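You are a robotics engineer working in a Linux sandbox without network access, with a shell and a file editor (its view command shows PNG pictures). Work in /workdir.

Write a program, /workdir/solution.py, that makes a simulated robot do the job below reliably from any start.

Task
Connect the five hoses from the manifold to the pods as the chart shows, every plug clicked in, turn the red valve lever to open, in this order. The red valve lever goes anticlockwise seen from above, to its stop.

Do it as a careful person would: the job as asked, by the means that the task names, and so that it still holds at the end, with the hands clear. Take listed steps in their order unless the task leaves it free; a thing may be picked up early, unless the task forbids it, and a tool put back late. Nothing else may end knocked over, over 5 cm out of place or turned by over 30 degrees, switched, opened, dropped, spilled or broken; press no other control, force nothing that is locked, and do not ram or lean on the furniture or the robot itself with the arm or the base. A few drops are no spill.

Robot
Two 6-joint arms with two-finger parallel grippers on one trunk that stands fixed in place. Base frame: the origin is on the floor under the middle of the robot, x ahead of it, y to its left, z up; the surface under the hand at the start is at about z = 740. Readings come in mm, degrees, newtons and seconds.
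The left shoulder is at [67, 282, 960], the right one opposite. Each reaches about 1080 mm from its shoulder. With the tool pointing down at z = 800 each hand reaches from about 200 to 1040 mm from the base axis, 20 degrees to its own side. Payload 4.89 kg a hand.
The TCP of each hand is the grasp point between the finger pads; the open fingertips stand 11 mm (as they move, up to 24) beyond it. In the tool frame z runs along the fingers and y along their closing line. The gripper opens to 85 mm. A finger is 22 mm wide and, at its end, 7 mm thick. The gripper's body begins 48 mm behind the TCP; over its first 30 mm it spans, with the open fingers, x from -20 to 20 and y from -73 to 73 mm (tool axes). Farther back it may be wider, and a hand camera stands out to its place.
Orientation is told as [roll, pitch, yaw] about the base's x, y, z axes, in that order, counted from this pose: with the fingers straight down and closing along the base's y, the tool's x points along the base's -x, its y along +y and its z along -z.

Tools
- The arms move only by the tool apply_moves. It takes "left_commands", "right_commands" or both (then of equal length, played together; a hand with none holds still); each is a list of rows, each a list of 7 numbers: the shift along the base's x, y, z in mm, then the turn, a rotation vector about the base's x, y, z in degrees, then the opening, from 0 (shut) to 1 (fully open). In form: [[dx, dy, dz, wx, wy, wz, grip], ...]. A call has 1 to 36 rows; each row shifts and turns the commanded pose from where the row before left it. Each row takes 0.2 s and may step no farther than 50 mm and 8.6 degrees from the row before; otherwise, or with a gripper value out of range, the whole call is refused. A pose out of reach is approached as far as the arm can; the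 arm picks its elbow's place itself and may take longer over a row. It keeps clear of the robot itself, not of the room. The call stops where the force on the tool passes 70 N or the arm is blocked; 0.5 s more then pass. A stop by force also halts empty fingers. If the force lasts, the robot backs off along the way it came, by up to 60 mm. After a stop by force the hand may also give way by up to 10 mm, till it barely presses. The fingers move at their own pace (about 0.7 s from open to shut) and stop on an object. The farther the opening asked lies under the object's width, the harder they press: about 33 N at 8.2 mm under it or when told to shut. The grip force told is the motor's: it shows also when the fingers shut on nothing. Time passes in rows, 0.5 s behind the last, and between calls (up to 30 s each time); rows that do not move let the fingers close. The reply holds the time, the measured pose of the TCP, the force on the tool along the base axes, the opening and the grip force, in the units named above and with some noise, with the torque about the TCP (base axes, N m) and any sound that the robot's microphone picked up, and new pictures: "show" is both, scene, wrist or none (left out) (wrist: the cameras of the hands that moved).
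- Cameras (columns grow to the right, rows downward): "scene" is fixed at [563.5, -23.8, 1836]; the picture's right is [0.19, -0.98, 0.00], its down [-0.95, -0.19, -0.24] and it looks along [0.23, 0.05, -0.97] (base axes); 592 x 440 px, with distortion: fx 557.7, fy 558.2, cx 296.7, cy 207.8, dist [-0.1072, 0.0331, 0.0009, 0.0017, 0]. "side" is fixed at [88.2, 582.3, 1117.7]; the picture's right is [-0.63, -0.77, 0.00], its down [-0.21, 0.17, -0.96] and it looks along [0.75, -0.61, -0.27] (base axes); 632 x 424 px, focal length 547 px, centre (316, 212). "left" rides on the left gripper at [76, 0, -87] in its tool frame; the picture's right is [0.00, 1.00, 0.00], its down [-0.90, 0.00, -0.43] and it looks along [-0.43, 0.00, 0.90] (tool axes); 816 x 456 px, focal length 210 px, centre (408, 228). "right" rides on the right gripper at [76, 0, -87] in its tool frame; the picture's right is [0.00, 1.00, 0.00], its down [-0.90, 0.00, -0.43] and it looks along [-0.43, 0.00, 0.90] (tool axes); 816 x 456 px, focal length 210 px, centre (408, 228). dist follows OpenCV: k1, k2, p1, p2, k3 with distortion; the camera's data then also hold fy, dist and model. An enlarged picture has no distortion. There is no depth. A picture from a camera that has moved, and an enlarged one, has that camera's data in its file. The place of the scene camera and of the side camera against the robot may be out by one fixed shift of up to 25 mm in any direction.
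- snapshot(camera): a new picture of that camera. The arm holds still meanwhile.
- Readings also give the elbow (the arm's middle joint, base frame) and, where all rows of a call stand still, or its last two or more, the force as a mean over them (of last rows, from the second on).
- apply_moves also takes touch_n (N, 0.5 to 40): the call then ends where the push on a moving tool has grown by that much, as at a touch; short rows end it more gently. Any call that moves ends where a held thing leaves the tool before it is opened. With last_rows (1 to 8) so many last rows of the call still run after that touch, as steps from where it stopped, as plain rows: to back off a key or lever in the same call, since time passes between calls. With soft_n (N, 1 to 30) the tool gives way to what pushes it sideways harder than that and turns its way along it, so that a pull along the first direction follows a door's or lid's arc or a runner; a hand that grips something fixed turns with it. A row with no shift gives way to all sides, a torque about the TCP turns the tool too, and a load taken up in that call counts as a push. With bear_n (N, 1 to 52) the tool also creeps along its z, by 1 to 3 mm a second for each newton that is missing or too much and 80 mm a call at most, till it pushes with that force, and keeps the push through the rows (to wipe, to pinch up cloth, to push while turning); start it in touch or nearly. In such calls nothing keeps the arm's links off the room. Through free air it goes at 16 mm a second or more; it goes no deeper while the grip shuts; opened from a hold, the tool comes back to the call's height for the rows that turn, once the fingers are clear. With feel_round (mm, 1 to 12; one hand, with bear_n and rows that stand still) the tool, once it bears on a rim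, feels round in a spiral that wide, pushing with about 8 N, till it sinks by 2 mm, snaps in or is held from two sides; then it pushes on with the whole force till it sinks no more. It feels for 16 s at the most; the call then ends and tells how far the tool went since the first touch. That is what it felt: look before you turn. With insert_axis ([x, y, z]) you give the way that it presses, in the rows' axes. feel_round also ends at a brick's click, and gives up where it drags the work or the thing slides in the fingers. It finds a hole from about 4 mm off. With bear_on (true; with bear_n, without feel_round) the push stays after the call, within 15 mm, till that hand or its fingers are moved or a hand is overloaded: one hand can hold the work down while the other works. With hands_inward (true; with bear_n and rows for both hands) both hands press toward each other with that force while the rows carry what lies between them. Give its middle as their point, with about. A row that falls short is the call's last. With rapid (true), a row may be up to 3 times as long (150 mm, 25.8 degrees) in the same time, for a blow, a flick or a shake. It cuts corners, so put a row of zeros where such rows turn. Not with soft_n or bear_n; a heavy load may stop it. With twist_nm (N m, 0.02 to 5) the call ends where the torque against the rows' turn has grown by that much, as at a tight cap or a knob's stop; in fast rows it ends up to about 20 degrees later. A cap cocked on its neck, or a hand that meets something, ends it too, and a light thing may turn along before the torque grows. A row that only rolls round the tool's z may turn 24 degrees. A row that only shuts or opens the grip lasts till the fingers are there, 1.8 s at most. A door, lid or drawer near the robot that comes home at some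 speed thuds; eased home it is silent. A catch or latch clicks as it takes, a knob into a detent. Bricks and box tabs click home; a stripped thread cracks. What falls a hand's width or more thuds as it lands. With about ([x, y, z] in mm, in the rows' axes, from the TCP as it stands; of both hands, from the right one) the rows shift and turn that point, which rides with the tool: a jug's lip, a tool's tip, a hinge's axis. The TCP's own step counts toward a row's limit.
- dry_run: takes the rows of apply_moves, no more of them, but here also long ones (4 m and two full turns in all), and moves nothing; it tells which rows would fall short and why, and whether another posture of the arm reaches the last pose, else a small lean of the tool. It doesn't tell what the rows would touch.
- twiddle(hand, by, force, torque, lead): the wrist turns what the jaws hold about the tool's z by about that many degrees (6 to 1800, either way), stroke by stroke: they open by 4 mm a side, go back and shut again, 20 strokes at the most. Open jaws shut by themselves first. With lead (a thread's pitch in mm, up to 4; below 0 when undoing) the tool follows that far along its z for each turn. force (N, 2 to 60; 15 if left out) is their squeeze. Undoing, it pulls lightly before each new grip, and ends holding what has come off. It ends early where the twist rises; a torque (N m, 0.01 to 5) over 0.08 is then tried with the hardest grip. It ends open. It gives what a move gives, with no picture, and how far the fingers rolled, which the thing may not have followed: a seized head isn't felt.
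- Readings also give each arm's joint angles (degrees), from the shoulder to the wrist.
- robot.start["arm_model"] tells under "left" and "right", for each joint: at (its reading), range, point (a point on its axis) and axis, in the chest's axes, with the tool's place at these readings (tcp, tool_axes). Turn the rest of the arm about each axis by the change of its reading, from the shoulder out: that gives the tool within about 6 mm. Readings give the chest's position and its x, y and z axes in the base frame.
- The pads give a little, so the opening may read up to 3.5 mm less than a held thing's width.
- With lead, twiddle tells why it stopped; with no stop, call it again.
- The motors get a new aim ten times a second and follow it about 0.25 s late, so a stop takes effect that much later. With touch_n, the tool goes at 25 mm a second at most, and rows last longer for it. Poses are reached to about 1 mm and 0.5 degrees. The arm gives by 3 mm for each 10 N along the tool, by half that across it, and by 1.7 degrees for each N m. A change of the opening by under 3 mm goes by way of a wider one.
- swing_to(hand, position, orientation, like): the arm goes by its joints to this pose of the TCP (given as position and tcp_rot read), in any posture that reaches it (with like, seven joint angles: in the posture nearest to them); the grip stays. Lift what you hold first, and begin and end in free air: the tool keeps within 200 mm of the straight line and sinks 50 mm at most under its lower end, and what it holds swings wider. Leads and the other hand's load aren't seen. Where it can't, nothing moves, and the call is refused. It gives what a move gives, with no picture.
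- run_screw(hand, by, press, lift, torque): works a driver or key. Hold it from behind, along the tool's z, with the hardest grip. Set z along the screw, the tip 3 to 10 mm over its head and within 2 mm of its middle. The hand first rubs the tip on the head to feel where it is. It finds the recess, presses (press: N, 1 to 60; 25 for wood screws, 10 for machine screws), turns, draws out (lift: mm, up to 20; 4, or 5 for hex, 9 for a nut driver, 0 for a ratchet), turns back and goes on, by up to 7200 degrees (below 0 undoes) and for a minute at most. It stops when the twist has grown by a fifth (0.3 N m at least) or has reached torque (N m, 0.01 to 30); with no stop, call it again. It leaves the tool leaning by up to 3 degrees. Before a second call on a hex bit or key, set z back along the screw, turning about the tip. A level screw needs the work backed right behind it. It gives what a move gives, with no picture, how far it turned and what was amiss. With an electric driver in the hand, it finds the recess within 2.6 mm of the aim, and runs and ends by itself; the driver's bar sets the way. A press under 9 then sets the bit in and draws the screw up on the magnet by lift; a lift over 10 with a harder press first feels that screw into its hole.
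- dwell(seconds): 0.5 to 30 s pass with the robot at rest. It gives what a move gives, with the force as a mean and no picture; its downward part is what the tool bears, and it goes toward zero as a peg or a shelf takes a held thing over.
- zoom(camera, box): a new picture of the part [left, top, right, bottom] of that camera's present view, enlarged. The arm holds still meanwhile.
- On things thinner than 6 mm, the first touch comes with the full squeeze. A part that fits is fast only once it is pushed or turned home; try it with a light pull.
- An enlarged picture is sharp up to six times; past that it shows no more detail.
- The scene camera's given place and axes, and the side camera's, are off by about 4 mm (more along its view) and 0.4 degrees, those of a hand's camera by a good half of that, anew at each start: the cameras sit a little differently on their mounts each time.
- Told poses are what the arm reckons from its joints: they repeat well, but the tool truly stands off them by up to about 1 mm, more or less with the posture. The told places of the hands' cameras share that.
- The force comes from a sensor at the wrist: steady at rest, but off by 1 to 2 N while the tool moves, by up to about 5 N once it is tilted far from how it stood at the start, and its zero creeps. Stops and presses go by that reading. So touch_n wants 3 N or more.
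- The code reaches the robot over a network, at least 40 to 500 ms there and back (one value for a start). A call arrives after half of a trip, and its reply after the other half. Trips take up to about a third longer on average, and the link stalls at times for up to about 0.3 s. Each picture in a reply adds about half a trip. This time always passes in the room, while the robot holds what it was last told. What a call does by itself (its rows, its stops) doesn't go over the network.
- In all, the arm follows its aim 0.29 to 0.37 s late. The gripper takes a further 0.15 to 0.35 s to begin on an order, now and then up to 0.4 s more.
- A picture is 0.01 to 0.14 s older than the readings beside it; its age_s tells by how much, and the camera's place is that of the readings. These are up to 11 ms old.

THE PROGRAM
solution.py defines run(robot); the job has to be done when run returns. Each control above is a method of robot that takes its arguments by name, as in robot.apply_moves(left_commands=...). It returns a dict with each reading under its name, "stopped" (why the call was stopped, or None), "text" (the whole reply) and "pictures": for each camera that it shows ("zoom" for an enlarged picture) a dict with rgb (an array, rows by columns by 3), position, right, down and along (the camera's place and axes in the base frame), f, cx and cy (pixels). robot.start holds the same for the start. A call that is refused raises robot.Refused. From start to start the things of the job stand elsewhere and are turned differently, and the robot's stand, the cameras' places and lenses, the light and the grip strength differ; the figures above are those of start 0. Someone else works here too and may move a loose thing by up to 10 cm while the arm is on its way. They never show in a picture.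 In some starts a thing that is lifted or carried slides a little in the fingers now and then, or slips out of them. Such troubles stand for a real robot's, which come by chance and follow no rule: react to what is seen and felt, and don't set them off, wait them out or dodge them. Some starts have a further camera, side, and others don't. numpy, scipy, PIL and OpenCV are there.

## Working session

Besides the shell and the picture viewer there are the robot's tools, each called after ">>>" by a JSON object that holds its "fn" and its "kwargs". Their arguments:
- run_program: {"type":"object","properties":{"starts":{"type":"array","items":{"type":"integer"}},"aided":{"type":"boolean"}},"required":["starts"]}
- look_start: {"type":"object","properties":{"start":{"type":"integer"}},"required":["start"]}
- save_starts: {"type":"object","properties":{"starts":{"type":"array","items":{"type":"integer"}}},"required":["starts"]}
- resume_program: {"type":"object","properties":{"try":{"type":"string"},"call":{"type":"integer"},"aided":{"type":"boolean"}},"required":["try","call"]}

Start 0 reads:
time: 0.0
left_position: [616.4, 312.2, 1078.2]
left_tcp_rot: [0.0, -0.1, -0.1]
left_contact_force: [0.0, 0.0, 0.0]
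left_ft_torque: [0.0, 0.0, 0.0]
left_width: 85.3
left_grasp_force: 0.2
left_joint angles: [-2.8, 8.5, 0.0, 90.3, 98.9, 90.0, -2.8]
left_elbow: [123.0, 416.0, 1380.0]
right_position: [577.1, -240.8, 1061.7]
right_tcp_rot: [0.0, 0.0, -0.1]
right_contact_force: [0.0, 0.0, 0.0]
right_ft_torque: [0.0, 0.0, 0.0]
right_width: 85.3
right_grasp_force: 0.1
right_joint angles: [5.0, 6.3, 0.0, 95.3, 101.6, 90.0, 5.0]
right_elbow: [106.0, -409.1, 1382.1]
chest position: [0.0, -0.0, 960.0]
chest axes: [[1.0, -0.0004, 0.0], [0.0004, 1.0, 0.0], [0.0, 0.0, 1.0]]
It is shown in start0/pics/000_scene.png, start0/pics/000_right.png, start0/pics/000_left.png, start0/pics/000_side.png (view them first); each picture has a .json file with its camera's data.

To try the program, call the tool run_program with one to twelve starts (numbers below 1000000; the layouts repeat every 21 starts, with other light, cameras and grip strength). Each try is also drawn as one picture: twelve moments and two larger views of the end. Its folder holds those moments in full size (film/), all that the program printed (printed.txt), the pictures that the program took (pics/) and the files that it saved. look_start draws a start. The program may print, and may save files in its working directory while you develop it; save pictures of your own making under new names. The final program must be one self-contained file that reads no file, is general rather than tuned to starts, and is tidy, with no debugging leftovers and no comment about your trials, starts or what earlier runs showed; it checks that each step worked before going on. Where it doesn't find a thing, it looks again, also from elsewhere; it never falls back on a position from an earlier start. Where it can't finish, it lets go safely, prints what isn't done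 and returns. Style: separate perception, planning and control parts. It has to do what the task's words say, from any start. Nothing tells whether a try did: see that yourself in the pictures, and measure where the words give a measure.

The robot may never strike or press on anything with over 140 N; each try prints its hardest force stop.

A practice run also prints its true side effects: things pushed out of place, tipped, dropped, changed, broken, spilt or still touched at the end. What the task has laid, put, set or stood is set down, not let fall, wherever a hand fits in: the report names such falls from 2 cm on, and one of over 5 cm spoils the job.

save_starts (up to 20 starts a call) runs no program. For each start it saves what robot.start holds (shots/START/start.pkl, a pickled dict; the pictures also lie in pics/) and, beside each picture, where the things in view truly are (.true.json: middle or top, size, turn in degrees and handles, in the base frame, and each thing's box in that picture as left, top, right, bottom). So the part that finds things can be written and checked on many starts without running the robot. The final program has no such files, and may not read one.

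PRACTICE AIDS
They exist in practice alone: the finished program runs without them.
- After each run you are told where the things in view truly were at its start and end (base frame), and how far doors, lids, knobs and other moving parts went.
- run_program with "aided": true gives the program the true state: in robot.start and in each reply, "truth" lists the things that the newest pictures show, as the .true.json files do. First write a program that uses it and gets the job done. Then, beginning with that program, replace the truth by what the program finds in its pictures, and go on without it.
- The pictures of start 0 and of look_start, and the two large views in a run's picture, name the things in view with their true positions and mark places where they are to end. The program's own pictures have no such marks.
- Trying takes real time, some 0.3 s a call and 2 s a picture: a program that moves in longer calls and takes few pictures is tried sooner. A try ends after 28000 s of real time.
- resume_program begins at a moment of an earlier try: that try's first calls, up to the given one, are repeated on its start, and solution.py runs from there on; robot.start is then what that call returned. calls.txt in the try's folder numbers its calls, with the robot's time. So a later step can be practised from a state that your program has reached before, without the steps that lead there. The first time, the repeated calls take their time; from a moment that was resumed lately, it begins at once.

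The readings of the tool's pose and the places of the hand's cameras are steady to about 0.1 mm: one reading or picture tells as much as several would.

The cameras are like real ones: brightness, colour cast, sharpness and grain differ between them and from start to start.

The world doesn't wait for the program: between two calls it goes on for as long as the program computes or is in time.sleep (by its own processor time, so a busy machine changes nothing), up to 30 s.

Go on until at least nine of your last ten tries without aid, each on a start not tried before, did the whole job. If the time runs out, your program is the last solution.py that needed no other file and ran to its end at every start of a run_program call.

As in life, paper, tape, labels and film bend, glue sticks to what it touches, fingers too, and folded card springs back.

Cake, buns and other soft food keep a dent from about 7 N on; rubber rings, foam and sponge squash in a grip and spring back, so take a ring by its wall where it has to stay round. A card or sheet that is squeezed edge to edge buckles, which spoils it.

```bash
cd /workdir; ls -laR . | head -50; cat start0/pics/*.json; nproc; free -g
```

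```text
.:
total 16
drwxr-xr-x  4 agent agent 4096 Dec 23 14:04 .
drwxr-xr-x 22 root  root  4096 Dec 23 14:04 ..
drwxr-xr-x  2 agent agent 4096 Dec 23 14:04 pics
drwxr-xr-x  3 agent agent 4096 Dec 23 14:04 start0

./pics:
total 8
drwxr-xr-x 2 agent agent 4096 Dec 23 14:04 .
drwxr-xr-x 4 agent agent 4096 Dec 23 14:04 ..

./start0:
total 12
drwxr-xr-x 3 agent agent 4096 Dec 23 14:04 .
drwxr-xr-x 4 agent agent 4096 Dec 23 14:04 ..
drwxr-xr-x 2 agent agent 4096 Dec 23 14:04 pics

./start0/pics:
total 1740
drwxr-xr-x 2 agent agent   4096 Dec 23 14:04 .
drwxr-xr-x 3 agent agent   4096 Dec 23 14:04 ..
-rw-r--r-- 1 agent agent    195 Jan  1  1970 000_left.json
-rw-r--r-- 1 agent agent 400207 Jan  1  1970 000_left.png
-rw-r--r-- 1 agent agent    196 Jan  1  1970 000_right.json
-rw-r--r-- 1 agent agent 548153 Jan  1  1970 000_right.png
-rw-r--r-- 1 agent agent    274 Jan  1  1970 000_scene.json
-rw-r--r-- 1 agent agent 424771 Jan  1  1970 000_scene.png
-rw-r--r-- 1 agent agent    193 Jan  1  1970 000_side.json
-rw-r--r-- 1 agent agent 379213 Jan  1  1970 000_side.png
{"position": [540.7, 312.5, 1164.8], "right": [-0.0005, 1.0, -0.0012], "down": [0.9029, 0.0011, 0.4298], "along": [0.4298, -0.0009, -0.9029], "f": 209.6, "cx": 408.0, "cy": 228.0, "age_s": 0.126}{"position": [501.9, -241.0, 1149.7], "right": [-0.0002, 1.0, -0.0015], "down": [0.9031, 0.0008, 0.4294], "along": [0.4294, -0.0012, -0.9031], "f": 209.6, "cx": 408.0, "cy": 228.0, "age_s": 0.128}{"position": [563.5, -23.8, 1836.0], "right": [0.1917, -0.9814, 0.0], "down": [-0.9535, -0.1863, -0.2369], "along": [0.2326, 0.0454, -0.9715], "f": 557.7, "cx": 296.7, "cy": 207.8, "fy": 558.2, "dist": [-0.1072, 0.0331, 0.0009, 0.0017, 0], "model": "radial", "age_s": 0.128}{"position": [88.2, 582.3, 1117.7], "right": [-0.6323, -0.7747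, 0.0], "down": [-0.2089, 0.1705, -0.963], "along": [0.746, -0.6089, -0.2696], "f": 546.9, "cx": 316.0, "cy": 212.0, "age_s": 0.13}2
               total        used        free      shared  buff/cache   available
Mem:               3           0           3           0           0           3
Swap:              0           0           0
```

View /workdir/start0/pics/000_scene.png

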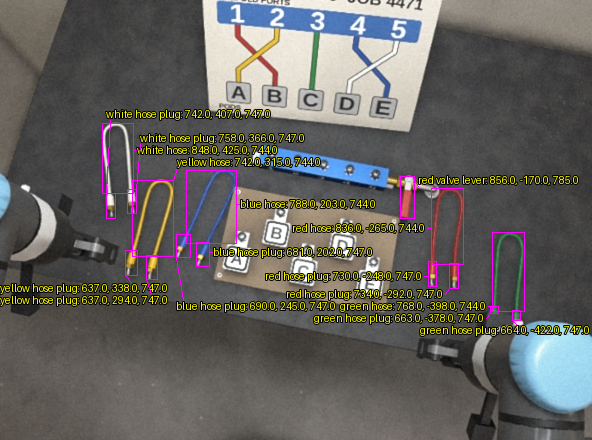

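View /workdir/start0/pics/000_right.png

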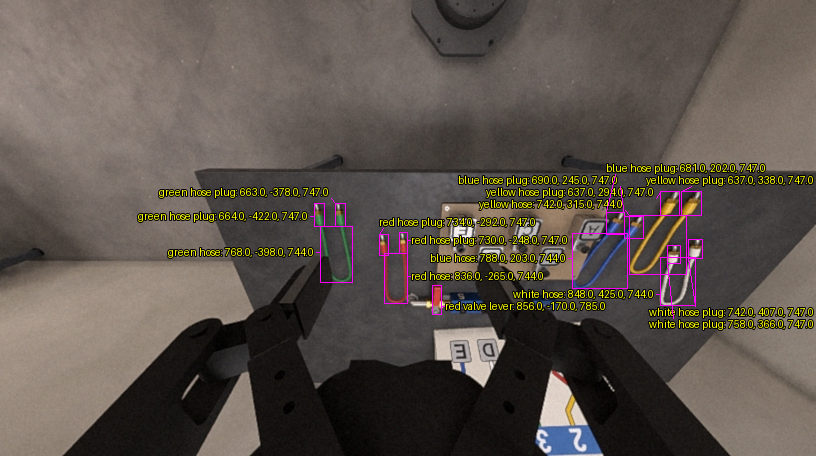

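View /workdir/start0/pics/000_left.png

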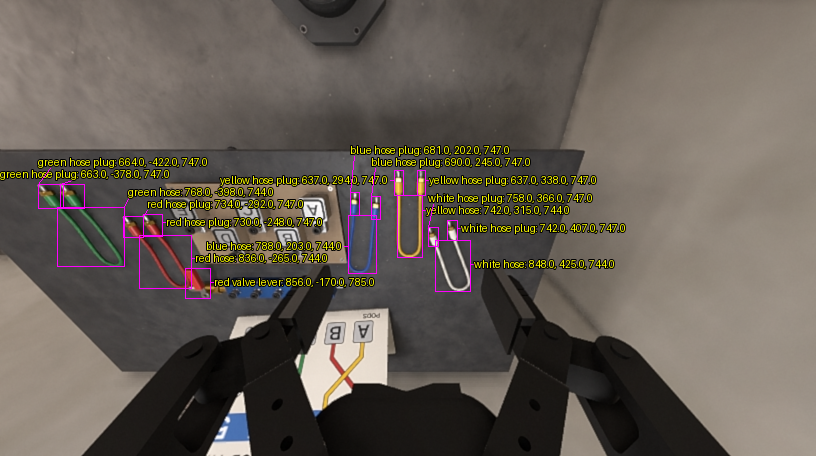

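View /workdir/start0/pics/000_side.png

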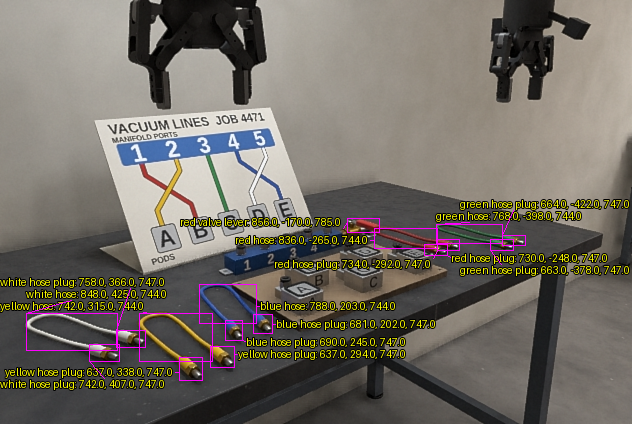

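>>> {"fn": "save_starts", "kwargs": {"starts": [0,1,2,3,4,5,6,7,8,9,10,11,12,13,14,15,16,17,18,19]}}

```text
shots/0: start.pkl, pics/000_scene.true.json, pics/000_right.true.json, pics/000_left.true.json, pics/000_side.true.json
shots/1: start.pkl, pics/000_scene.true.json, pics/000_right.true.json, pics/000_left.true.json, pics/000_side.true.json
shots/2: start.pkl, pics/000_scene.true.json, pics/000_right.true.json, pics/000_left.true.json, pics/000_side.true.json
shots/3: start.pkl, pics/000_scene.true.json, pics/000_right.true.json, pics/000_left.true.json, pics/000_side.true.json
shots/4: start.pkl, pics/000_scene.true.json, pics/000_right.true.json, pics/000_left.true.json, pics/000_side.true.json
shots/5: start.pkl, pics/000_scene.true.json, pics/000_right.true.json, pics/000_left.true.json, pics/000_side.true.json
shots/6: start.pkl, pics/000_scene.true.json, pics/000_right.true.json, pics/000_left.true.json, pics/000_side.true.json
shots/7: start.pkl, pics/000_scene.true.json, pics/000_right.true.json, pics/000_left.true.json, pics/000_side.true.json
shots/8: start.pkl, pics/000_scene.true.json, pics/000_right.true.json, pics/000_left.true.json, pics/000_side.true.json
shots/9: start.pkl, pics/000_scene.true.json, pics/000_right.true.json, pics/000_left.true.json, pics/000_side.true.json
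shots/10: start.pkl, pics/000_scene.true.json, pics/000_right.true.json, pics/000_left.true.json, pics/000_side.true.json
shots/11: start.pkl, pics/000_scene.true.json, pics/000_right.true.json, pics/000_left.true.json, pics/000_side.true.json
shots/12: start.pkl, pics/000_scene.true.json, pics/000_right.true.json, pics/000_left.true.json, pics/000_side.true.json
shots/13: start.pkl, pics/000_scene.true.json, pics/000_right.true.json, pics/000_left.true.json, pics/000_side.true.json
shots/14: start.pkl, pics/000_scene.true.json, pics/000_right.true.json, pics/000_left.true.json, pics/000_side.true.json
shots/15: start.pkl, pics/000_scene.true.json, pics/000_right.true.json, pics/000_left.true.json, pics/000_side.true.json
shots/16: start.pkl, pics/000_scene.true.json, pics/000_right.true.json, pics/000_left.true.json, pics/000_side.true.json
shots/17: start.pkl, pics/000_scene.true.json, pics/000_right.true.json, pics/000_left.true.json, pics/000_side.true.json
shots/18: start.pkl, pics/000_scene.true.json, pics/000_right.true.json, pics/000_left.true.json, pics/000_side.true.json
shots/19: start.pkl, pics/000_scene.true.json, pics/000_right.true.json, pics/000_left.true.json, pics/000_side.true.json
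```

```bash
cd /workdir; ls -R . | head -60
```

```text
.:
pics
shots
start0

./pics:

./shots:
0
1
10
11
12
13
14
15
16
17
18
19
2
3
4
5
6
7
8
9

./shots/0:
pics
start.pkl

./shots/0/pics:
000_left.json
000_left.png
000_left.true.json
000_right.json
000_right.png
000_right.true.json
000_scene.json
000_scene.png
000_scene.true.json
000_side.json
000_side.png
000_side.true.json

./shots/1:
pics
start.pkl

./shots/1/pics:
000_left.json
000_left.png
000_left.true.json
000_right.json
000_right.png
000_right.true.json
000_scene.json
000_scene.png
```

```bash
cd /workdir; cat shots/0/pics/000_scene.true.json; echo; python3 -c "
import pickle,numpy as np
d=pickle.load(open('shots/0/start.pkl','rb'))
for k,v in d.items():
    if k=='pictures':
        for c,p in v.items(): print(c,{a:(b if a!='rgb' else b.shape) for a,b in p.items()})
    else: print(k,repr(v))
"; python3 -c "import cv2,scipy,numpy,sys;print(cv2.__version__,scipy.__version__,numpy.__version__,sys.version)"; pip list 2>/dev/null
```

```text
{"time_s": 0.0, "things": [{"name": "red hose", "centre": [836.0, -265.0, 744.0], "corners": [[757.0, -290.0, 747.0], [905.0, -280.0, 743.0], [902.0, -248.0, 743.0], [753.0, -246.0, 747.0]], "top_z": 747.0, "box": [431, 188, 463, 264]}, {"name": "red hose plug", "centre": [730.0, -248.0, 747.0], "size": [17.0, 15.0, 44.0], "yaw": -85.0, "tilt": 90, "foot_top_z": [740.0, 755.0], "box": [428, 261, 436, 286]}, {"name": "red hose plug", "centre": [734.0, -292.0, 747.0], "size": [17.0, 15.0, 44.0], "yaw": -85.0, "tilt": 90, "foot_top_z": [740.0, 755.0], "box": [449, 263, 458, 288]}, {"name": "yellow hose", "centre": [742.0, 315.0, 744.0], "corners": [[660.0, 294.0, 747.0], [809.0, 299.0, 743.0], [809.0, 331.0, 743.0], [660.0, 338.0, 747.0]], "top_z": 747.0, "box": [132, 180, 173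, 256]}, {"name": "yellow hose plug", "centre": [637.0, 338.0, 747.0], "size": [17.0, 15.0, 44.0], "yaw": -90.0, "tilt": 90, "foot_top_z": [740.0, 755.0], "box": [125, 250, 137, 275]}, {"name": "yellow hose plug", "centre": [637.0, 294.0, 747.0], "size": [17.0, 15.0, 44.0], "yaw": -90.0, "tilt": 90, "foot_top_z": [740.0, 755.0], "box": [146, 255, 157, 279]}, {"name": "green hose", "centre": [768.0, -398.0, 744.0], "corners": [[687.0, -421.0, 747.0], [836.0, -413.0, 743.0], [835.0, -381.0, 743.0], [686.0, -377.0, 747.0]], "top_z": 747.0, "box": [492, 232, 524, 311]}, {"name": "green hose plug", "centre": [663.0, -378.0, 747.0], "size": [17.0, 15.0, 44.0], "yaw": -89.0, "tilt": 90, "foot_top_z": [740.0, 755.0], "box": [490, 306, 498, 313]}, {"name": "green hose plug", "centre": [664.0, -422.0, 747.0], "size": [17.0, 15.0, 44.0], "yaw": -89.0, "tilt": 90, "foot_top_z": [740.0, 755.0], "box": [512, 310, 520, 320]}, {"name": "blue hose", "centre": [788.0, 203.0, 744.0], "corners": [[851.0, 174.0, 743.0], [857.0, 206.0, 743.0], [712.0, 240.0, 747.0], [704.0, 197.0, 747.0]], "top_z": 747.0, "box": [186, 170, 236, 243]}, {"name": "blue hose plug", "centre": [690.0, 245.0, 747.0], "size": [17.0, 15.0, 44.0], "yaw": -101.0, "tilt": 90, "foot_top_z": [740.0, 755.0], "box": [176, 234, 190, 257]}, {"name": "blue hose plug", "centre": [681.0, 202.0, 747.0], "size": [17.0, 15.0, 44.0], "yaw": -101.0, "tilt": 90, "foot_top_z": [740.0, 755.0], "box": [196, 242, 209, 266]}, {"name": "white hose", "centre": [848.0, 425.0, 744.0], "corners": [[780.0, 375.0, 747.0], [916.0, 434.0, 743.0], [904.0, 464.0, 743.0], [764.0, 416.0, 747.0]], "top_z": 747.0, "box": [102, 123, 133, 193]}, {"name": "white hose plug", "centre": [742.0, 407.0, 747.0], "size": [17.0, 15.0, 44.0], "yaw": -69.0, "tilt": 90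, "foot_top_z": [740.0, 755.0], "box": [106, 193, 115, 218]}, {"name": "white hose plug", "centre": [758.0, 366.0, 747.0], "size": [17.0, 15.0, 44.0], "yaw": -69.0, "tilt": 90, "foot_top_z": [740.0, 755.0], "box": [127, 189, 136, 213]}, {"name": "red valve lever", "centre": [856.0, -170.0, 785.0], "handles": [[845.0, -170.0, 785.0]], "moves": "turns", "axis": [0.0, 0.0, 1.0], "pivot": [900.0, -170.0, 782.0], "now": 0.0, "shut_open": [0.0, 90.0], "box": [400, 176, 414, 218]}]}
stopped None
text 'time: 0.0\nleft_position: [616.4, 312.2, 1078.2]\nleft_tcp_rot: [0.0, -0.1, -0.1]\nleft_contact_force: [0.0, 0.0, 0.0]\nleft_ft_torque: [0.0, 0.0, 0.0]\nleft_width: 85.3\nleft_grasp_force: 0.2\nleft_joint angles: [-2.8, 8.5, 0.0, 90.3, 98.9, 90.0, -2.8]\nleft_elbow: [123.0, 416.0, 1380.0]\nright_position: [577.1, -240.8, 1061.7]\nright_tcp_rot: [0.0, 0.0, -0.1]\nright_contact_force: [0.0, 0.0, 0.0]\nright_ft_torque: [0.0, 0.0, 0.0]\nright_width: 85.3\nright_grasp_force: 0.1\nright_joint angles: [5.0, 6.3, 0.0, 95.3, 101.6, 90.0, 5.0]\nright_elbow: [106.0, -409.1, 1382.1]\nchest position: [0.0, -0.0, 960.0]\nchest axes: [[1.0, -0.0004, 0.0], [0.0004, 1.0, 0.0], [0.0, 0.0, 1.0]]'
time 0.0
left_position [616.4, 312.2, 1078.2]
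left_tcp_rot [0.0, -0.1, -0.1]
left_contact_force [0.0, 0.0, 0.0]
left_ft_torque [0.0, 0.0, 0.0]
left_width 85.3
left_grasp_force 0.2
left_joint angles [-2.8, 8.5, 0.0, 90.3, 98.9, 90.0, -2.8]
left_elbow [123.0, 416.0, 1380.0]
right_position [577.1, -240.8, 1061.7]
right_tcp_rot [0.0, 0.0, -0.1]
right_contact_force [0.0, 0.0, 0.0]
right_ft_torque [0.0, 0.0, 0.0]
right_width 85.3
right_grasp_force 0.1
right_joint angles [5.0, 6.3, 0.0, 95.3, 101.6, 90.0, 5.0]
right_elbow [106.0, -409.1, 1382.1]
chest position [0.0, -0.0, 960.0]
chest axes [[1.0, -0.0004, 0.0], [0.0004, 1.0, 0.0], [0.0, 0.0, 1.0]]
scene {'position': array([ 563.5,  -23.8, 1836. ]), 'right': array([ 0.1917, -0.9814,  0.    ]), 'down': array([-0.9535, -0.1863, -0.2369]), 'along': array([ 0.2326,  0.0454, -0.9715]), 'f': 557.7, 'cx': 296.7, 'cy': 207.8, 'fy': 558.2, 'dist': array([-0.1072,  0.0331,  0.0009,  0.0017,  0.    ]), 'model': 'radial', 'age_s': 0.128, 'rgb': (440, 592, 3)}
right {'position': array([ 501.9, -241. , 1149.7]), 'right': array([-2.0e-04,  1.0e+00, -1.5e-03]), 'down': array([9.031e-01, 8.000e-04, 4.294e-01]), 'along': array([ 0.4294, -0.0012, -0.9031]), 'f': 209.6, 'cx': 408.0, 'cy': 228.0, 'age_s': 0.128, 'rgb': (456, 816, 3)}
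left {'position': array([ 540.7,  312.5, 1164.8]), 'right': array([-5.0e-04,  1.0e+00, -1.2e-03]), 'down': array([0.9029, 0.0011, 0.4298]), 'along': array([ 4.298e-01, -9.000e-04, -9.029e-01]), 'f': 209.6, 'cx': 408.0, 'cy': 228.0, 'age_s': 0.126, 'rgb': (456, 816, 3)}
side {'position': array([  88.2,  582.3, 1117.7]), 'right': array([-0.6323, -0.7747,  0.    ]), 'down': array([-0.2089,  0.1705, -0.963 ]), 'along': array([ 0.746 , -0.6089, -0.2696]), 'f': 546.9, 'cx': 316.0, 'cy': 212.0, 'age_s': 0.13, 'rgb': (424, 632, 3)}
arm_model {'left': {'at': [-2.76, 8.52, 0.0, 90.33, 98.9, 89.95, -2.8], 'range': [[-170.0, 170.0], [-95.0, 112.0], [0.0, 0.0], [2.0, 164.0], [-66.0, 273.0], [-170.0, 170.0], [-175.0, 175.0]], 'point': [[60.0, 420.0, 0.0], [66.6, 282.2, 0.0], [66.6, 282.2, 0.0], [123.2, 416.0, 420.3], [510.1, 434.7, 360.0], [516.2, 307.8, 360.0], [616.2, 312.6, 260.1]], 'axis': [[0.0, 0.0, -1.0], [-0.0482, 0.9988, 0.0], [0.0, 0.0, 0.0], [-0.0482, 0.9988, 0.0], [0.0482, -0.9988, 0.0], [0.9988, 0.0482, 0.0009], [-0.0009, 0.0007, 1.0]], 'slides': [False, False, False, False, False, False, False], 'tcp': [616.3, 312.5, 118.1], 'tool_axes': [[-1.0, 0.0007, -0.0009], [0.0007, 1.0, -0.0007], [0.0009, -0.0007, -1.0]]}, 'right': {'at': [4.98, 6.31, 0.0, 95.27, 101.6, 90.02, 5.03], 'range': [[-170.0, 170.0], [-95.0, 112.0], [0.0, 0.0], [2.0, 164.0], [-66.0, 273.0], [-170.0, 170.0], [-175.0, 175.0]], 'point': [[60.0, -420.0, 0.0], [48.0, -282.5, 0.0], [48.0, -282.5, 0.0], [105.9, -409.0, 422.4], [488.5, -375.6, 343.7], [477.5, -249.1, 343.7], [577.1, -240.5, 243.8]], 'axis': [[0.0, 0.0, 1.0], [-0.0868, 0.9962, 0.0], [0.0, 0.0, 0.0], [-0.0868, 0.9962, 0.0], [0.0868, -0.9962, 0.0], [-0.9962, -0.0868, -0.0004], [0.0004, -0.0004, -1.0]], 'slides': [False, False, False, False, False,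 False, False], 'tcp': [577.2, -240.5, 101.7], 'tool_axes': [[-1.0, 0.0008, -0.0004], [0.0008, 1.0, -0.0004], [0.0004, -0.0004, -1.0]]}}
4.12.0 1.16.1 2.3.5 3.13.15 (main, Aug  5 2026, 12:25:43) [GCC 15.3.0]
```

>>> {"fn": "save_starts", "kwargs": {"starts": [20]}}

```text
shots/20: start.pkl, pics/000_scene.true.json, pics/000_right.true.json, pics/000_left.true.json, pics/000_side.true.json
```

```bash
cd /workdir; mkdir -p v; cat > mont.py <<'E'
import pickle,numpy as np,cv2,sys
def mont(ims,cols):
    h=max(i.shape[0] for i in ims); w=max(i.shape[1] for i in ims)
    rows=(len(ims)+cols-1)//cols
    o=np.zeros((rows*h,cols*w,3),np.uint8)
    for k,i in enumerate(ims):
        o[k//cols*h:k//cols*h+i.shape[0],k%cols*w:k%cols*w+i.shape[1]]=i
    return o
if __name__=='__main__':
    for g in range(4):
        ims=[]
        for s in range(g*6,min(21,g*6+6)):
            d=pickle.load(open(f'shots/{s}/start.pkl','rb'))
            im=d['pictures']['scene']['rgb'][:,:,::-1].copy()
            cv2.putText(im,str(s),(5,25),0,0.8,(0,255,255),2)
            ims.append(im)
            p=d['pictures']['scene']
            print(s,list(d['pictures']),p['rgb'].shape,p['position'],p['along'],p['f'],d['pictures']['left']['rgb'].shape,d['pictures']['left']['f'],d['left_position'],d['right_position'],d['chest position'])
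        cv2.imwrite(f'v/m{g}.png',mont(ims,3))
E
python3 mont.py
```

```text
0 ['scene', 'right', 'left', 'side'] (440, 592, 3) [ 563.5  -23.8 1836. ] [ 0.2326  0.0454 -0.9715] 557.7 (456, 816, 3) 209.6 [616.4, 312.2, 1078.2] [577.1, -240.8, 1061.7] [0.0, -0.0, 960.0]
1 ['scene', 'right', 'left', 'side'] (440, 592, 3) [ 413.7  -37.7 1817.2] [ 0.3669  0.0101 -0.9302] 532.2 (456, 816, 3) 209.6 [526.2, 193.4, 1120.4] [511.7, -229.8, 1091.7] [-0.1, 0.1, 960.1]
2 ['scene', 'right', 'left', 'side'] (440, 592, 3) [ 453.5 -212.4 1782.7] [ 0.2813  0.2136 -0.9356] 539.8 (456, 816, 3) 209.6 [530.3, 181.7, 1100.9] [629.3, -277.0, 1067.2] [-0.1, 0.0, 960.0]
3 ['scene', 'right', 'left', 'side'] (440, 592, 3) [ 583.2  -81.  1860.8] [ 0.1958  0.1024 -0.9753] 522.2 (456, 816, 3) 209.6 [609.3, 195.6, 1090.1] [555.8, -281.7, 1087.9] [0.1, -0.1, 960.1]
4 ['scene', 'right', 'left', 'side'] (440, 592, 3) [ 584.5 -115.  1848.8] [ 0.2076  0.089  -0.9742] 555.1 (456, 816, 3) 209.6 [563.2, 236.4, 1140.6] [590.5, -314.7, 1079.9] [-0.0, -0.0, 960.0]
5 ['scene', 'right', 'left', 'side'] (440, 592, 3) [ 441.3   66.8 1805.2] [ 0.3449 -0.01   -0.9386] 541.8 (456, 816, 3) 209.6 [525.6, 193.9, 1130.6] [623.4, -227.2, 1109.6] [0.1, -0.0, 960.0]
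6 ['scene', 'right', 'left', 'side'] (440, 592, 3) [ 474.    20.5 1812.9] [ 0.2942  0.0064 -0.9557] 538.2 (456, 816, 3) 209.6 [536.6, 160.9, 1064.8] [531.7, -299.0, 1055.6] [-0.1, 0.0, 960.0]
7 ['scene', 'right', 'left', 'side'] (440, 592, 3) [ 524.8  -38.2 1833.9] [ 0.2847  0.0676 -0.9562] 557.7 (456, 816, 3) 209.6 [622.7, 227.2, 1121.0] [532.0, -177.3, 1138.7] [-0.0, -0.2, 960.0]
8 ['scene', 'right', 'left', 'side'] (440, 592, 3) [ 469.9 -227.9 1817.4] [ 0.2674  0.1073 -0.9576] 539.2 (456, 816, 3) 209.6 [542.9, 139.4, 1039.2] [543.6, -404.2, 1134.9] [-0.0, 0.0, 960.1]
9 ['scene', 'right', 'left', 'side'] (440, 592, 3) [ 553.3  -13.3 1830.5] [ 0.2017  0.0345 -0.9788] 530.6 (456, 816, 3) 209.6 [580.9, 279.8, 1139.7] [643.1, -351.2, 1089.4] [0.0, -0.1, 959.9]
10 ['scene', 'right', 'left', 'side'] (440, 592, 3) [ 853.7   -5.6 1914.5] [-0.1193 -0.0615 -0.991 ] 541.6 (456, 816, 3) 209.6 [610.0, 158.0, 1090.3] [653.8, -322.0, 1037.3] [-0.0, -0.0, 960.0]
11 ['scene', 'right', 'left', 'side'] (440, 592, 3) [ 599.6  -29.7 1856.8] [ 0.2007 -0.0613 -0.9777] 557.7 (456, 816, 3) 209.6 [543.6, 137.2, 1042.9] [518.1, -311.3, 1081.0] [-0.1, -0.1, 959.9]
12 ['scene', 'right', 'left', 'side'] (440, 592, 3) [ 573.9 -105.4 1842.1] [ 0.1935  0.1001 -0.976 ] 557.7 (456, 816, 3) 209.6 [537.0, 161.2, 1132.3] [625.7, -247.8, 1055.7] [0.1, -0.0, 960.0]
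13 ['scene', 'right', 'left', 'side'] (440, 592, 3) [ 451.   210.3 1782.8] [ 0.313  -0.217  -0.9246] 510.9 (456, 816, 3) 209.6 [537.2, 162.1, 1115.1] [566.5, -297.7, 1110.7] [-0.0, 0.2, 960.0]
14 ['scene', 'right', 'left', 'side'] (440, 592, 3) [ 554.6  135.4 1820.2] [ 0.212  -0.0102 -0.9772] 554.9 (456, 816, 3) 209.6 [513.8, 223.1, 1069.6] [535.1, -166.4, 1141.1] [0.0, 0.1, 960.0]
15 ['scene', 'right', 'left', 'side'] (440, 592, 3) [ 520.5  -40.  1815.2] [ 0.2357  0.0217 -0.9716] 536.1 (456, 816, 3) 209.6 [623.4, 223.7, 1060.9] [589.0, -287.5, 1056.4] [0.2, 0.1, 959.9]
16 ['scene', 'right', 'left', 'side'] (440, 592, 3) [ 525.7 -204.9 1845.7] [ 0.2187  0.1195 -0.9684] 557.7 (456, 816, 3) 209.6 [532.1, 175.8, 1045.7] [602.0, -310.1, 1074.0] [0.0, -0.2, 960.1]
17 ['scene', 'right', 'left', 'side'] (440, 592, 3) [ 427.2 -123.2 1812.3] [ 0.3538  0.1335 -0.9257] 557.7 (456, 816, 3) 209.6 [595.5, 267.5, 1040.5] [534.5, -273.1, 1105.5] [0.0, 0.1, 959.9]
18 ['scene', 'right', 'left', 'side'] (440, 592, 3) [ 409.1 -118.5 1830.2] [ 0.3713  0.1167 -0.9211] 521.5 (456, 816, 3) 209.6 [593.6, 269.3, 1074.6] [521.8, -205.1, 1142.8] [0.2, -0.1, 959.9]
19 ['scene', 'right', 'left', 'side'] (440, 592, 3) [ 561.6  -49.6 1825.5] [ 0.2062  0.0359 -0.9778] 501.7 (456, 816, 3) 209.6 [542.4, 141.4, 1052.9] [669.0, -378.2, 1043.3] [0.1, 0.1, 959.9]
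20 ['scene', 'right', 'left', 'side'] (440, 592, 3) [ 508.6 -100.8 1827.1] [ 0.2431  0.063  -0.968 ] 525.7 (456, 816, 3) 209.6 [508.8, 234.6, 1114.7] [527.3, -190.2, 1068.3] [0.0, 0.1, 960.1]
```

View /workdir/v/m0.png

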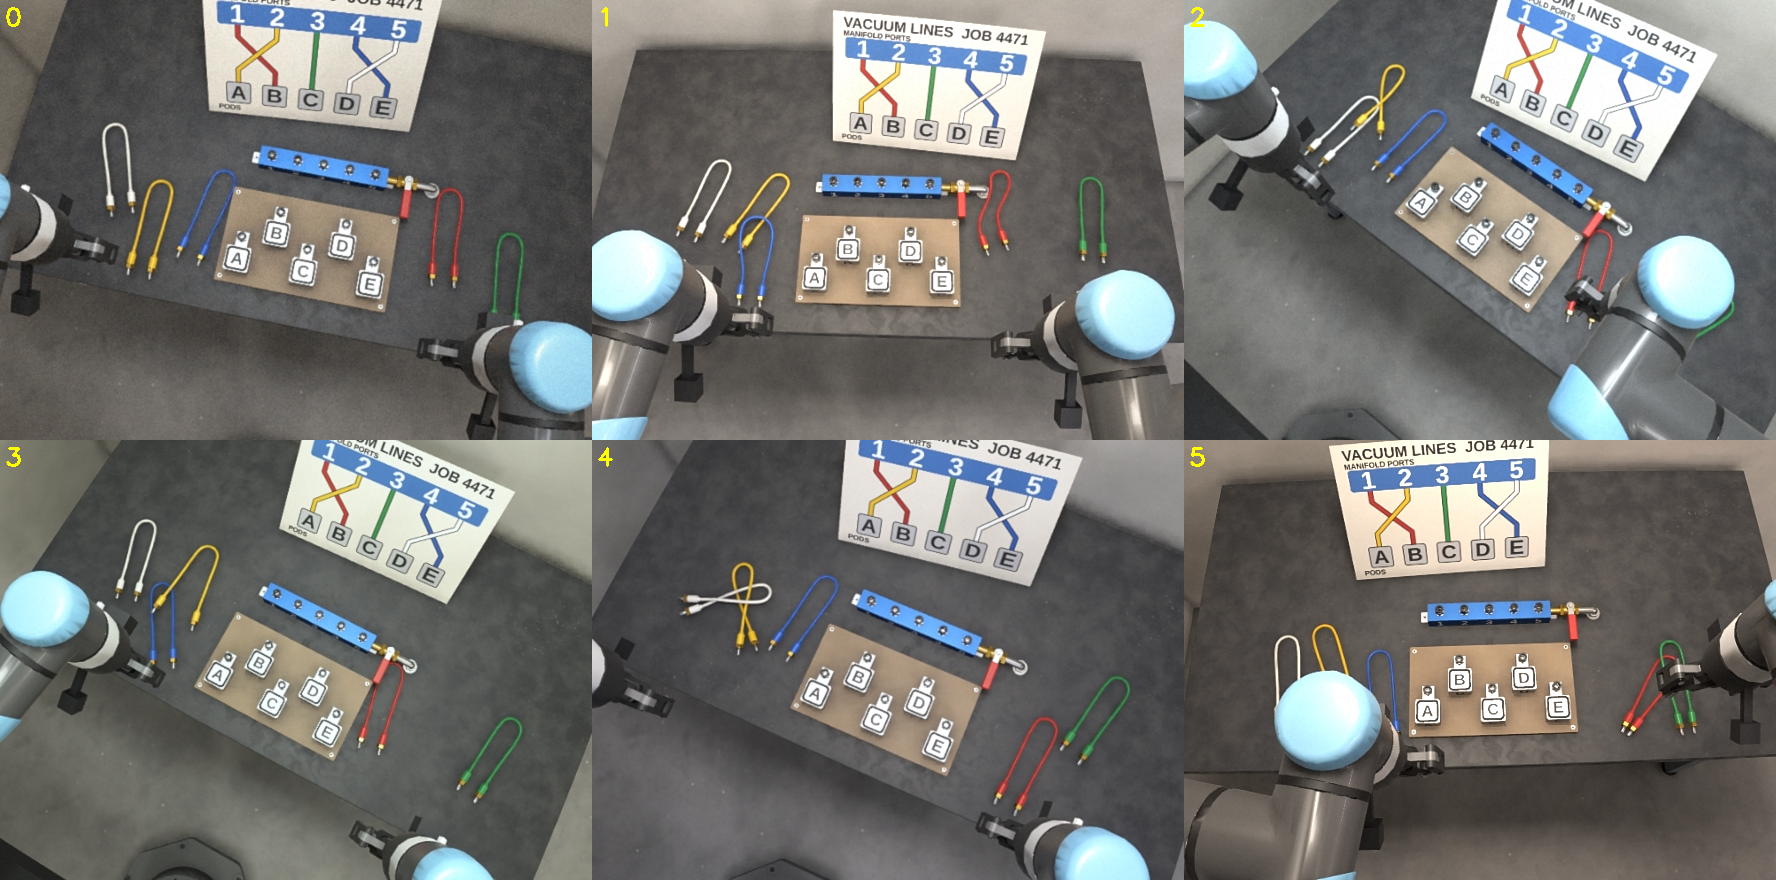

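View /workdir/v/m1.png

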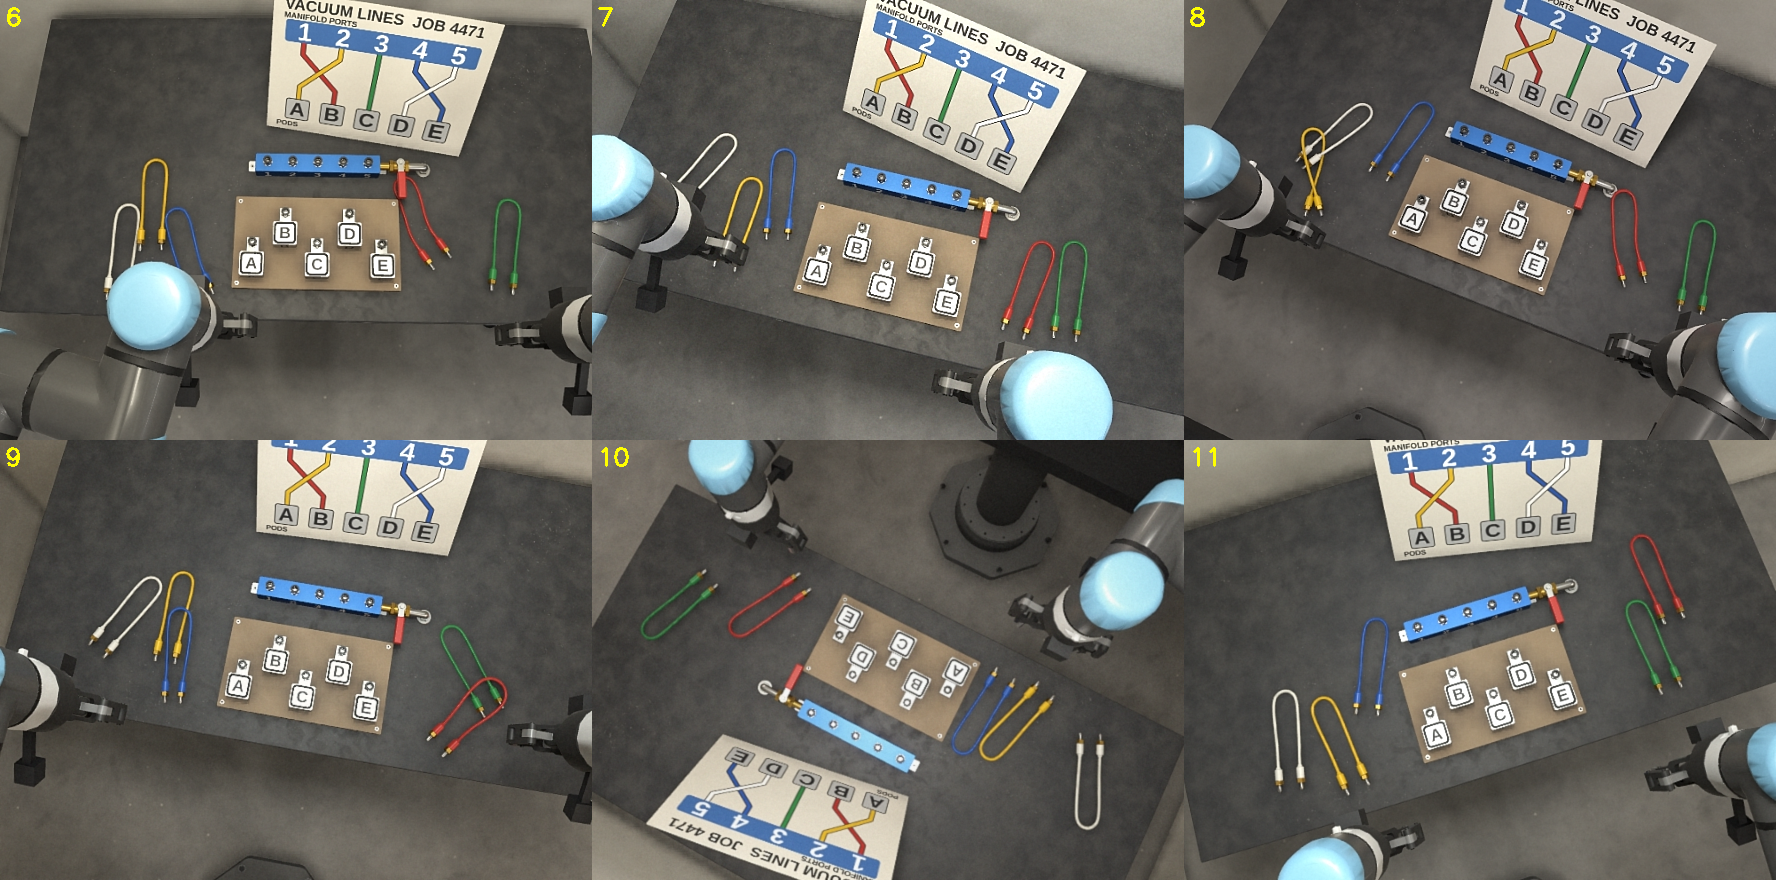

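View /workdir/v/m2.png

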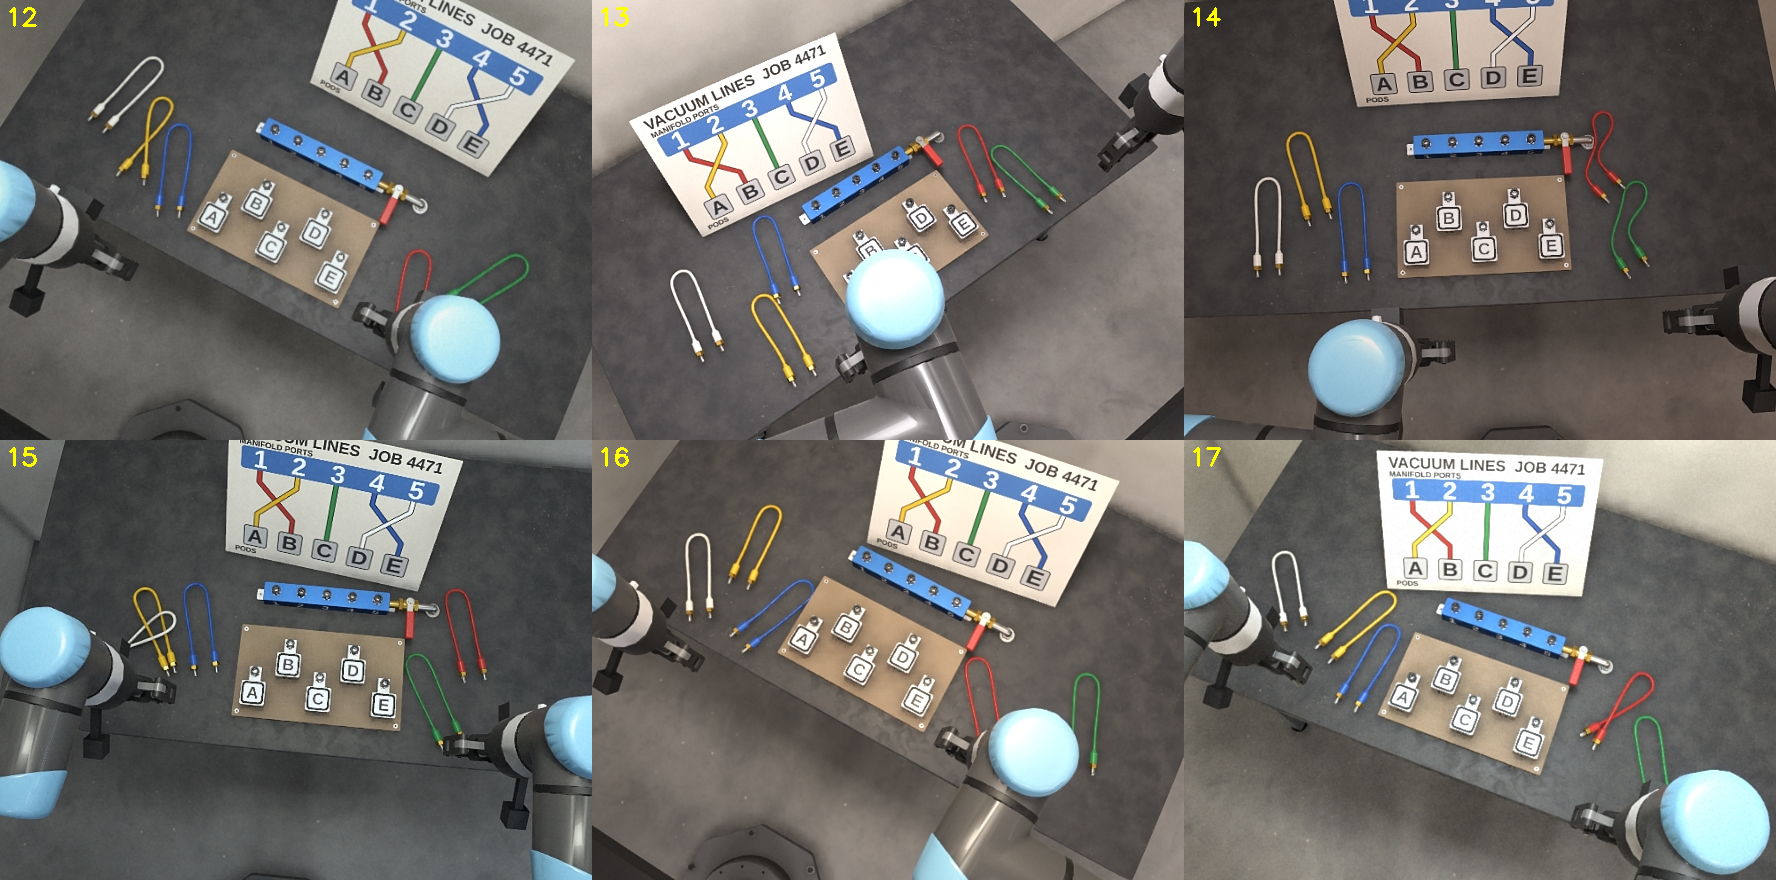

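View /workdir/v/m3.png

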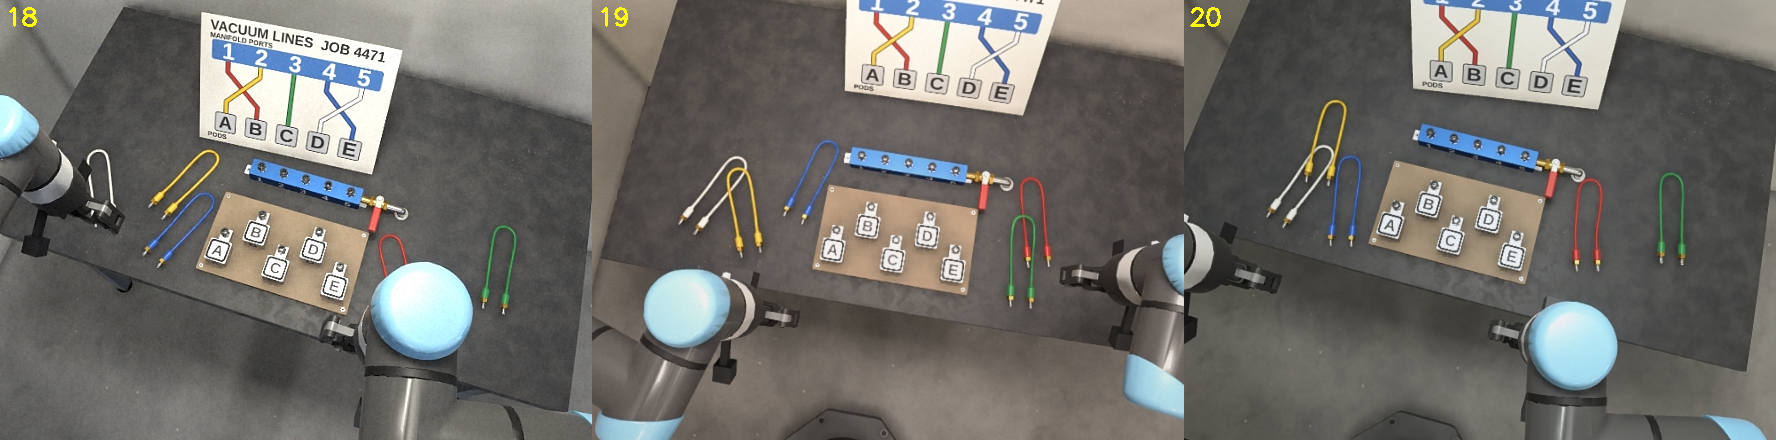

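```bash
cd /workdir; python3 -c "
import json,glob
for s in range(21):
    seen={}
    for f in glob.glob(f'shots/{s}/pics/*.true.json'):
        for t in json.load(open(f))['things']:
            seen[(t['name'],tuple(t['centre']))]=t
    o=[]
    for (n,c),t in sorted(seen.items()):
        if 'plug' in n: o.append('%s(%d,%d,%d|%d%s)'%(n[0],*c,t['yaw'],'' if t.get('tilt')==90 else ',t%s'%t.get('tilt')))
        elif 'lever' in n: lv=t['pivot'],t['handles']
        elif 'hose' not in n: print(t)
    print(s,lv,' '.join(o))
"
```

```text
0 ([900.0, -170.0, 782.0], [[845.0, -170.0, 785.0]]) b(681,202,747|-101) b(690,245,747|-101) g(663,-378,747|-89) g(664,-422,747|-89) r(730,-248,747|-85) r(734,-292,747|-85) w(742,407,747|-69) w(758,366,747|-69) y(637,294,747|-90) y(637,338,747|-90)
1 ([900.0, -170.0, 782.0], [[845.0, -170.0, 785.0]]) b(650,241,748|-92,t91) b(651,285,748|-91) g(762,-478,747|-96) g(767,-434,747|-96) r(773,-223,747|-74) r(785,-265,747|-73) w(783,392,747|-107) w(796,434,747|-107) y(760,289,747|-119) y(782,327,747|-119)
2 ([900.0, -170.0, 782.0], [[845.0, -170.0, 785.0]]) b(706,225,747|-93) b(708,269,747|-93) g(729,-424,747|-113) g(747,-383,747|-113) r(692,-229,747|-71) r(706,-271,747|-71) w(645,366,747|-92) w(647,410,747|-92) y(753,369,748|-96,t86) y(767,315,747|-50)
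3 ([900.0, -170.0, 782.0], [[845.0, -170.0, 785.0]]) b(648,277,747|-58) b(672,240,747|-58) g(721,-472,747|-101) g(729,-428,747|-101) r(711,-199,747|-81) r(718,-242,747|-81) w(752,432,747|-72) w(766,391,747|-72) y(761,333,750|-96,t88) y(767,241,747|-77)
4 ([900.0, -220.0, 782.0], [[845.0, -220.0, 785.0]]) b(744,163,747|-99) b(751,206,747|-99) g(783,-455,747|-106) g(795,-413,747|-106) r(644,-368,747|-97) r(649,-325,747|-97) w(740,401,748|45,t92) w(762,417,749|18,t87) y(717,270,748|107) y(734,245,750|136,t97)
5 ([900.0, -120.0, 782.0], [[845.0, -120.0, 785.0]]) b(647,286,747|-83) b(652,242,747|-83) g(648,-326,748|-85,t91) g(650,-353,748|-90) r(645,-231,748|-133,t88) r(655,-217,748|-123) w(687,487,747|-83) w(692,443,747|-83) y(713,373,747|-70) y(728,332,747|-70)
6 ([900.0, -170.0, 782.0], [[845.0, -170.0, 785.0]]) b(627,253,747|-63) b(647,214,747|-63) g(657,-397,747|-100) g(665,-354,747|-100) r(703,-223,747|-56) r(728,-260,747|-56) w(632,374,747|-90) w(632,418,747|-90) y(733,361,747|-87) y(735,317,747|-87)
7 ([900.0, -170.0, 782.0], [[845.0, -170.0, 785.0]]) b(749,256,747|-78) b(759,213,747|-78) g(691,-345,747|-88) g(694,-389,747|-89) r(675,-292,747|-101) r(684,-249,747|-100) w(759,443,747|-113) w(776,483,747|-113) y(671,295,747|-90) y(671,339,747|-90)
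8 ([900.0, -270.0, 782.0], [[845.0, -270.0, 785.0]]) b(767,117,747|-99) b(775,161,747|-99) g(729,-526,747|-85) g(733,-570,747|-85) r(733,-400,747|-58) r(756,-438,747|-58) w(726,291,748|-120,t87) w(736,316,747|-109) y(635,251,749|100,t96) y(644,229,748|132,t88)
9 ([900.0, -170.0, 782.0], [[845.0, -170.0, 785.0]]) b(650,279,747|-80) b(654,245,747|-85) g(728,-361,747|-55) g(753,-397,747|-55) r(634,-310,747|-128) r(661,-275,747|-128) w(716,414,747|-118) w(738,453,747|-117) y(730,314,747|-90) y(732,273,747|-89)
10 ([900.0, -220.0, 782.0], [[845.0, -220.0, 785.0]]) b(654,153,747|-96) b(658,197,747|-96) g(751,-530,747|-112) g(767,-489,747|-113) r(660,-336,747|-119) r(681,-297,747|-119) w(682,426,747|-67) w(699,385,747|-67) y(640,244,747|-107) y(653,286,747|-107)
11 ([900.0, -270.0, 782.0], [[845.0, -270.0, 785.0]]) b(777,124,747|-111) b(793,165,747|-111) g(650,-424,747|-88) g(652,-468,747|-88) r(785,-483,747|-89) r(786,-527,747|-89) w(683,311,747|-99) w(690,354,747|-99) y(646,231,747|-81) y(653,188,747|-81)
12 ([900.0, -170.0, 782.0], [[845.0, -170.0, 785.0]]) b(658,244,747|-67) b(677,204,747|-69) g(733,-386,747|-122) g(756,-348,747|-122) r(638,-283,747|-78) r(648,-325,747|-78) w(761,427,747|-102) w(770,470,747|-102) y(693,350,749|79,t96) y(701,303,748|116)
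13 ([900.0, -170.0, 782.0], [[845.0, -170.0, 785.0]]) b(781,230,747|-102) b(790,273,747|-102) g(621,-312,747|-84) g(625,-356,747|-84) r(710,-260,747|-109) r(724,-218,747|-109) w(773,419,747|-95) w(777,463,747|-95) y(629,290,747|-95) y(633,334,747|-95)
14 ([900.0, -70.0, 782.0], [[845.0, -70.0, 785.0]]) b(656,371,747|-86) b(659,327,747|-86) g(637,-171,747|-63) g(658,-210,747|-62) r(786,-140,747|-50) r(814,-174,747|-50) w(675,546,747|-87) w(677,502,747|-87) y(770,447,747|-73) y(783,405,747|-73)
15 ([900.0, -220.0, 782.0], [[845.0, -220.0, 785.0]]) b(733,206,747|-74) b(745,164,747|-74) g(629,-297,747|-64) g(649,-336,747|-64) r(772,-340,747|-77) r(781,-383,747|-77) w(713,389,749|55,t95) w(730,405,748|26,t87) y(726,265,749|-59,t86) y(735,251,748|-68,t91)
16 ([900.0, -220.0, 782.0], [[845.0, -220.0, 785.0]]) b(626,175,747|-112) b(642,216,747|-112) g(729,-497,747|-70) g(744,-538,747|-70) r(668,-329,747|-53) r(695,-364,747|-53) w(626,330,747|-54) w(653,294,747|-54) y(741,294,747|-80) y(748,250,747|-80)
17 ([900.0, -170.0, 782.0], [[845.0, -170.0, 785.0]]) b(651,212,747|-96) b(653,256,747|-95) g(653,-380,747|-67) g(669,-421,747|-66) r(745,-252,748|79,t88) r(757,-230,750|49,t97) w(752,440,747|-52) w(779,405,747|-52) y(724,302,747|-112) y(743,341,747|-114)
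18 ([900.0, -170.0, 782.0], [[845.0, -170.0, 785.0]]) b(637,241,747|-110) b(652,283,747|-110) g(761,-483,747|-90) g(761,-439,747|-90) r(669,-268,747|-64) r(689,-307,747|-64) w(678,431,747|-57) w(701,394,747|-57) y(744,275,747|-111) y(761,316,747|-111)
19 ([900.0, -220.0, 782.0], [[845.0, -220.0, 785.0]]) b(754,155,747|-105) b(765,198,747|-105) g(653,-312,747|-85) g(656,-356,747|-86) r(742,-339,747|-80) r(751,-383,747|-79) w(690,384,747|-116) w(707,424,747|-116) y(659,284,747|-67) y(676,244,747|-68)
20 ([900.0, -170.0, 782.0], [[845.0, -170.0, 785.0]]) b(637,250,747|-77) b(647,207,747|-77) g(776,-430,747|-81) g(783,-473,747|-81) r(715,-259,747|-75) r(726,-302,747|-75) w(647,353,747|-107) w(660,395,747|-107) y(757,346,748|-84,t86) y(760,295,747|-83)
```

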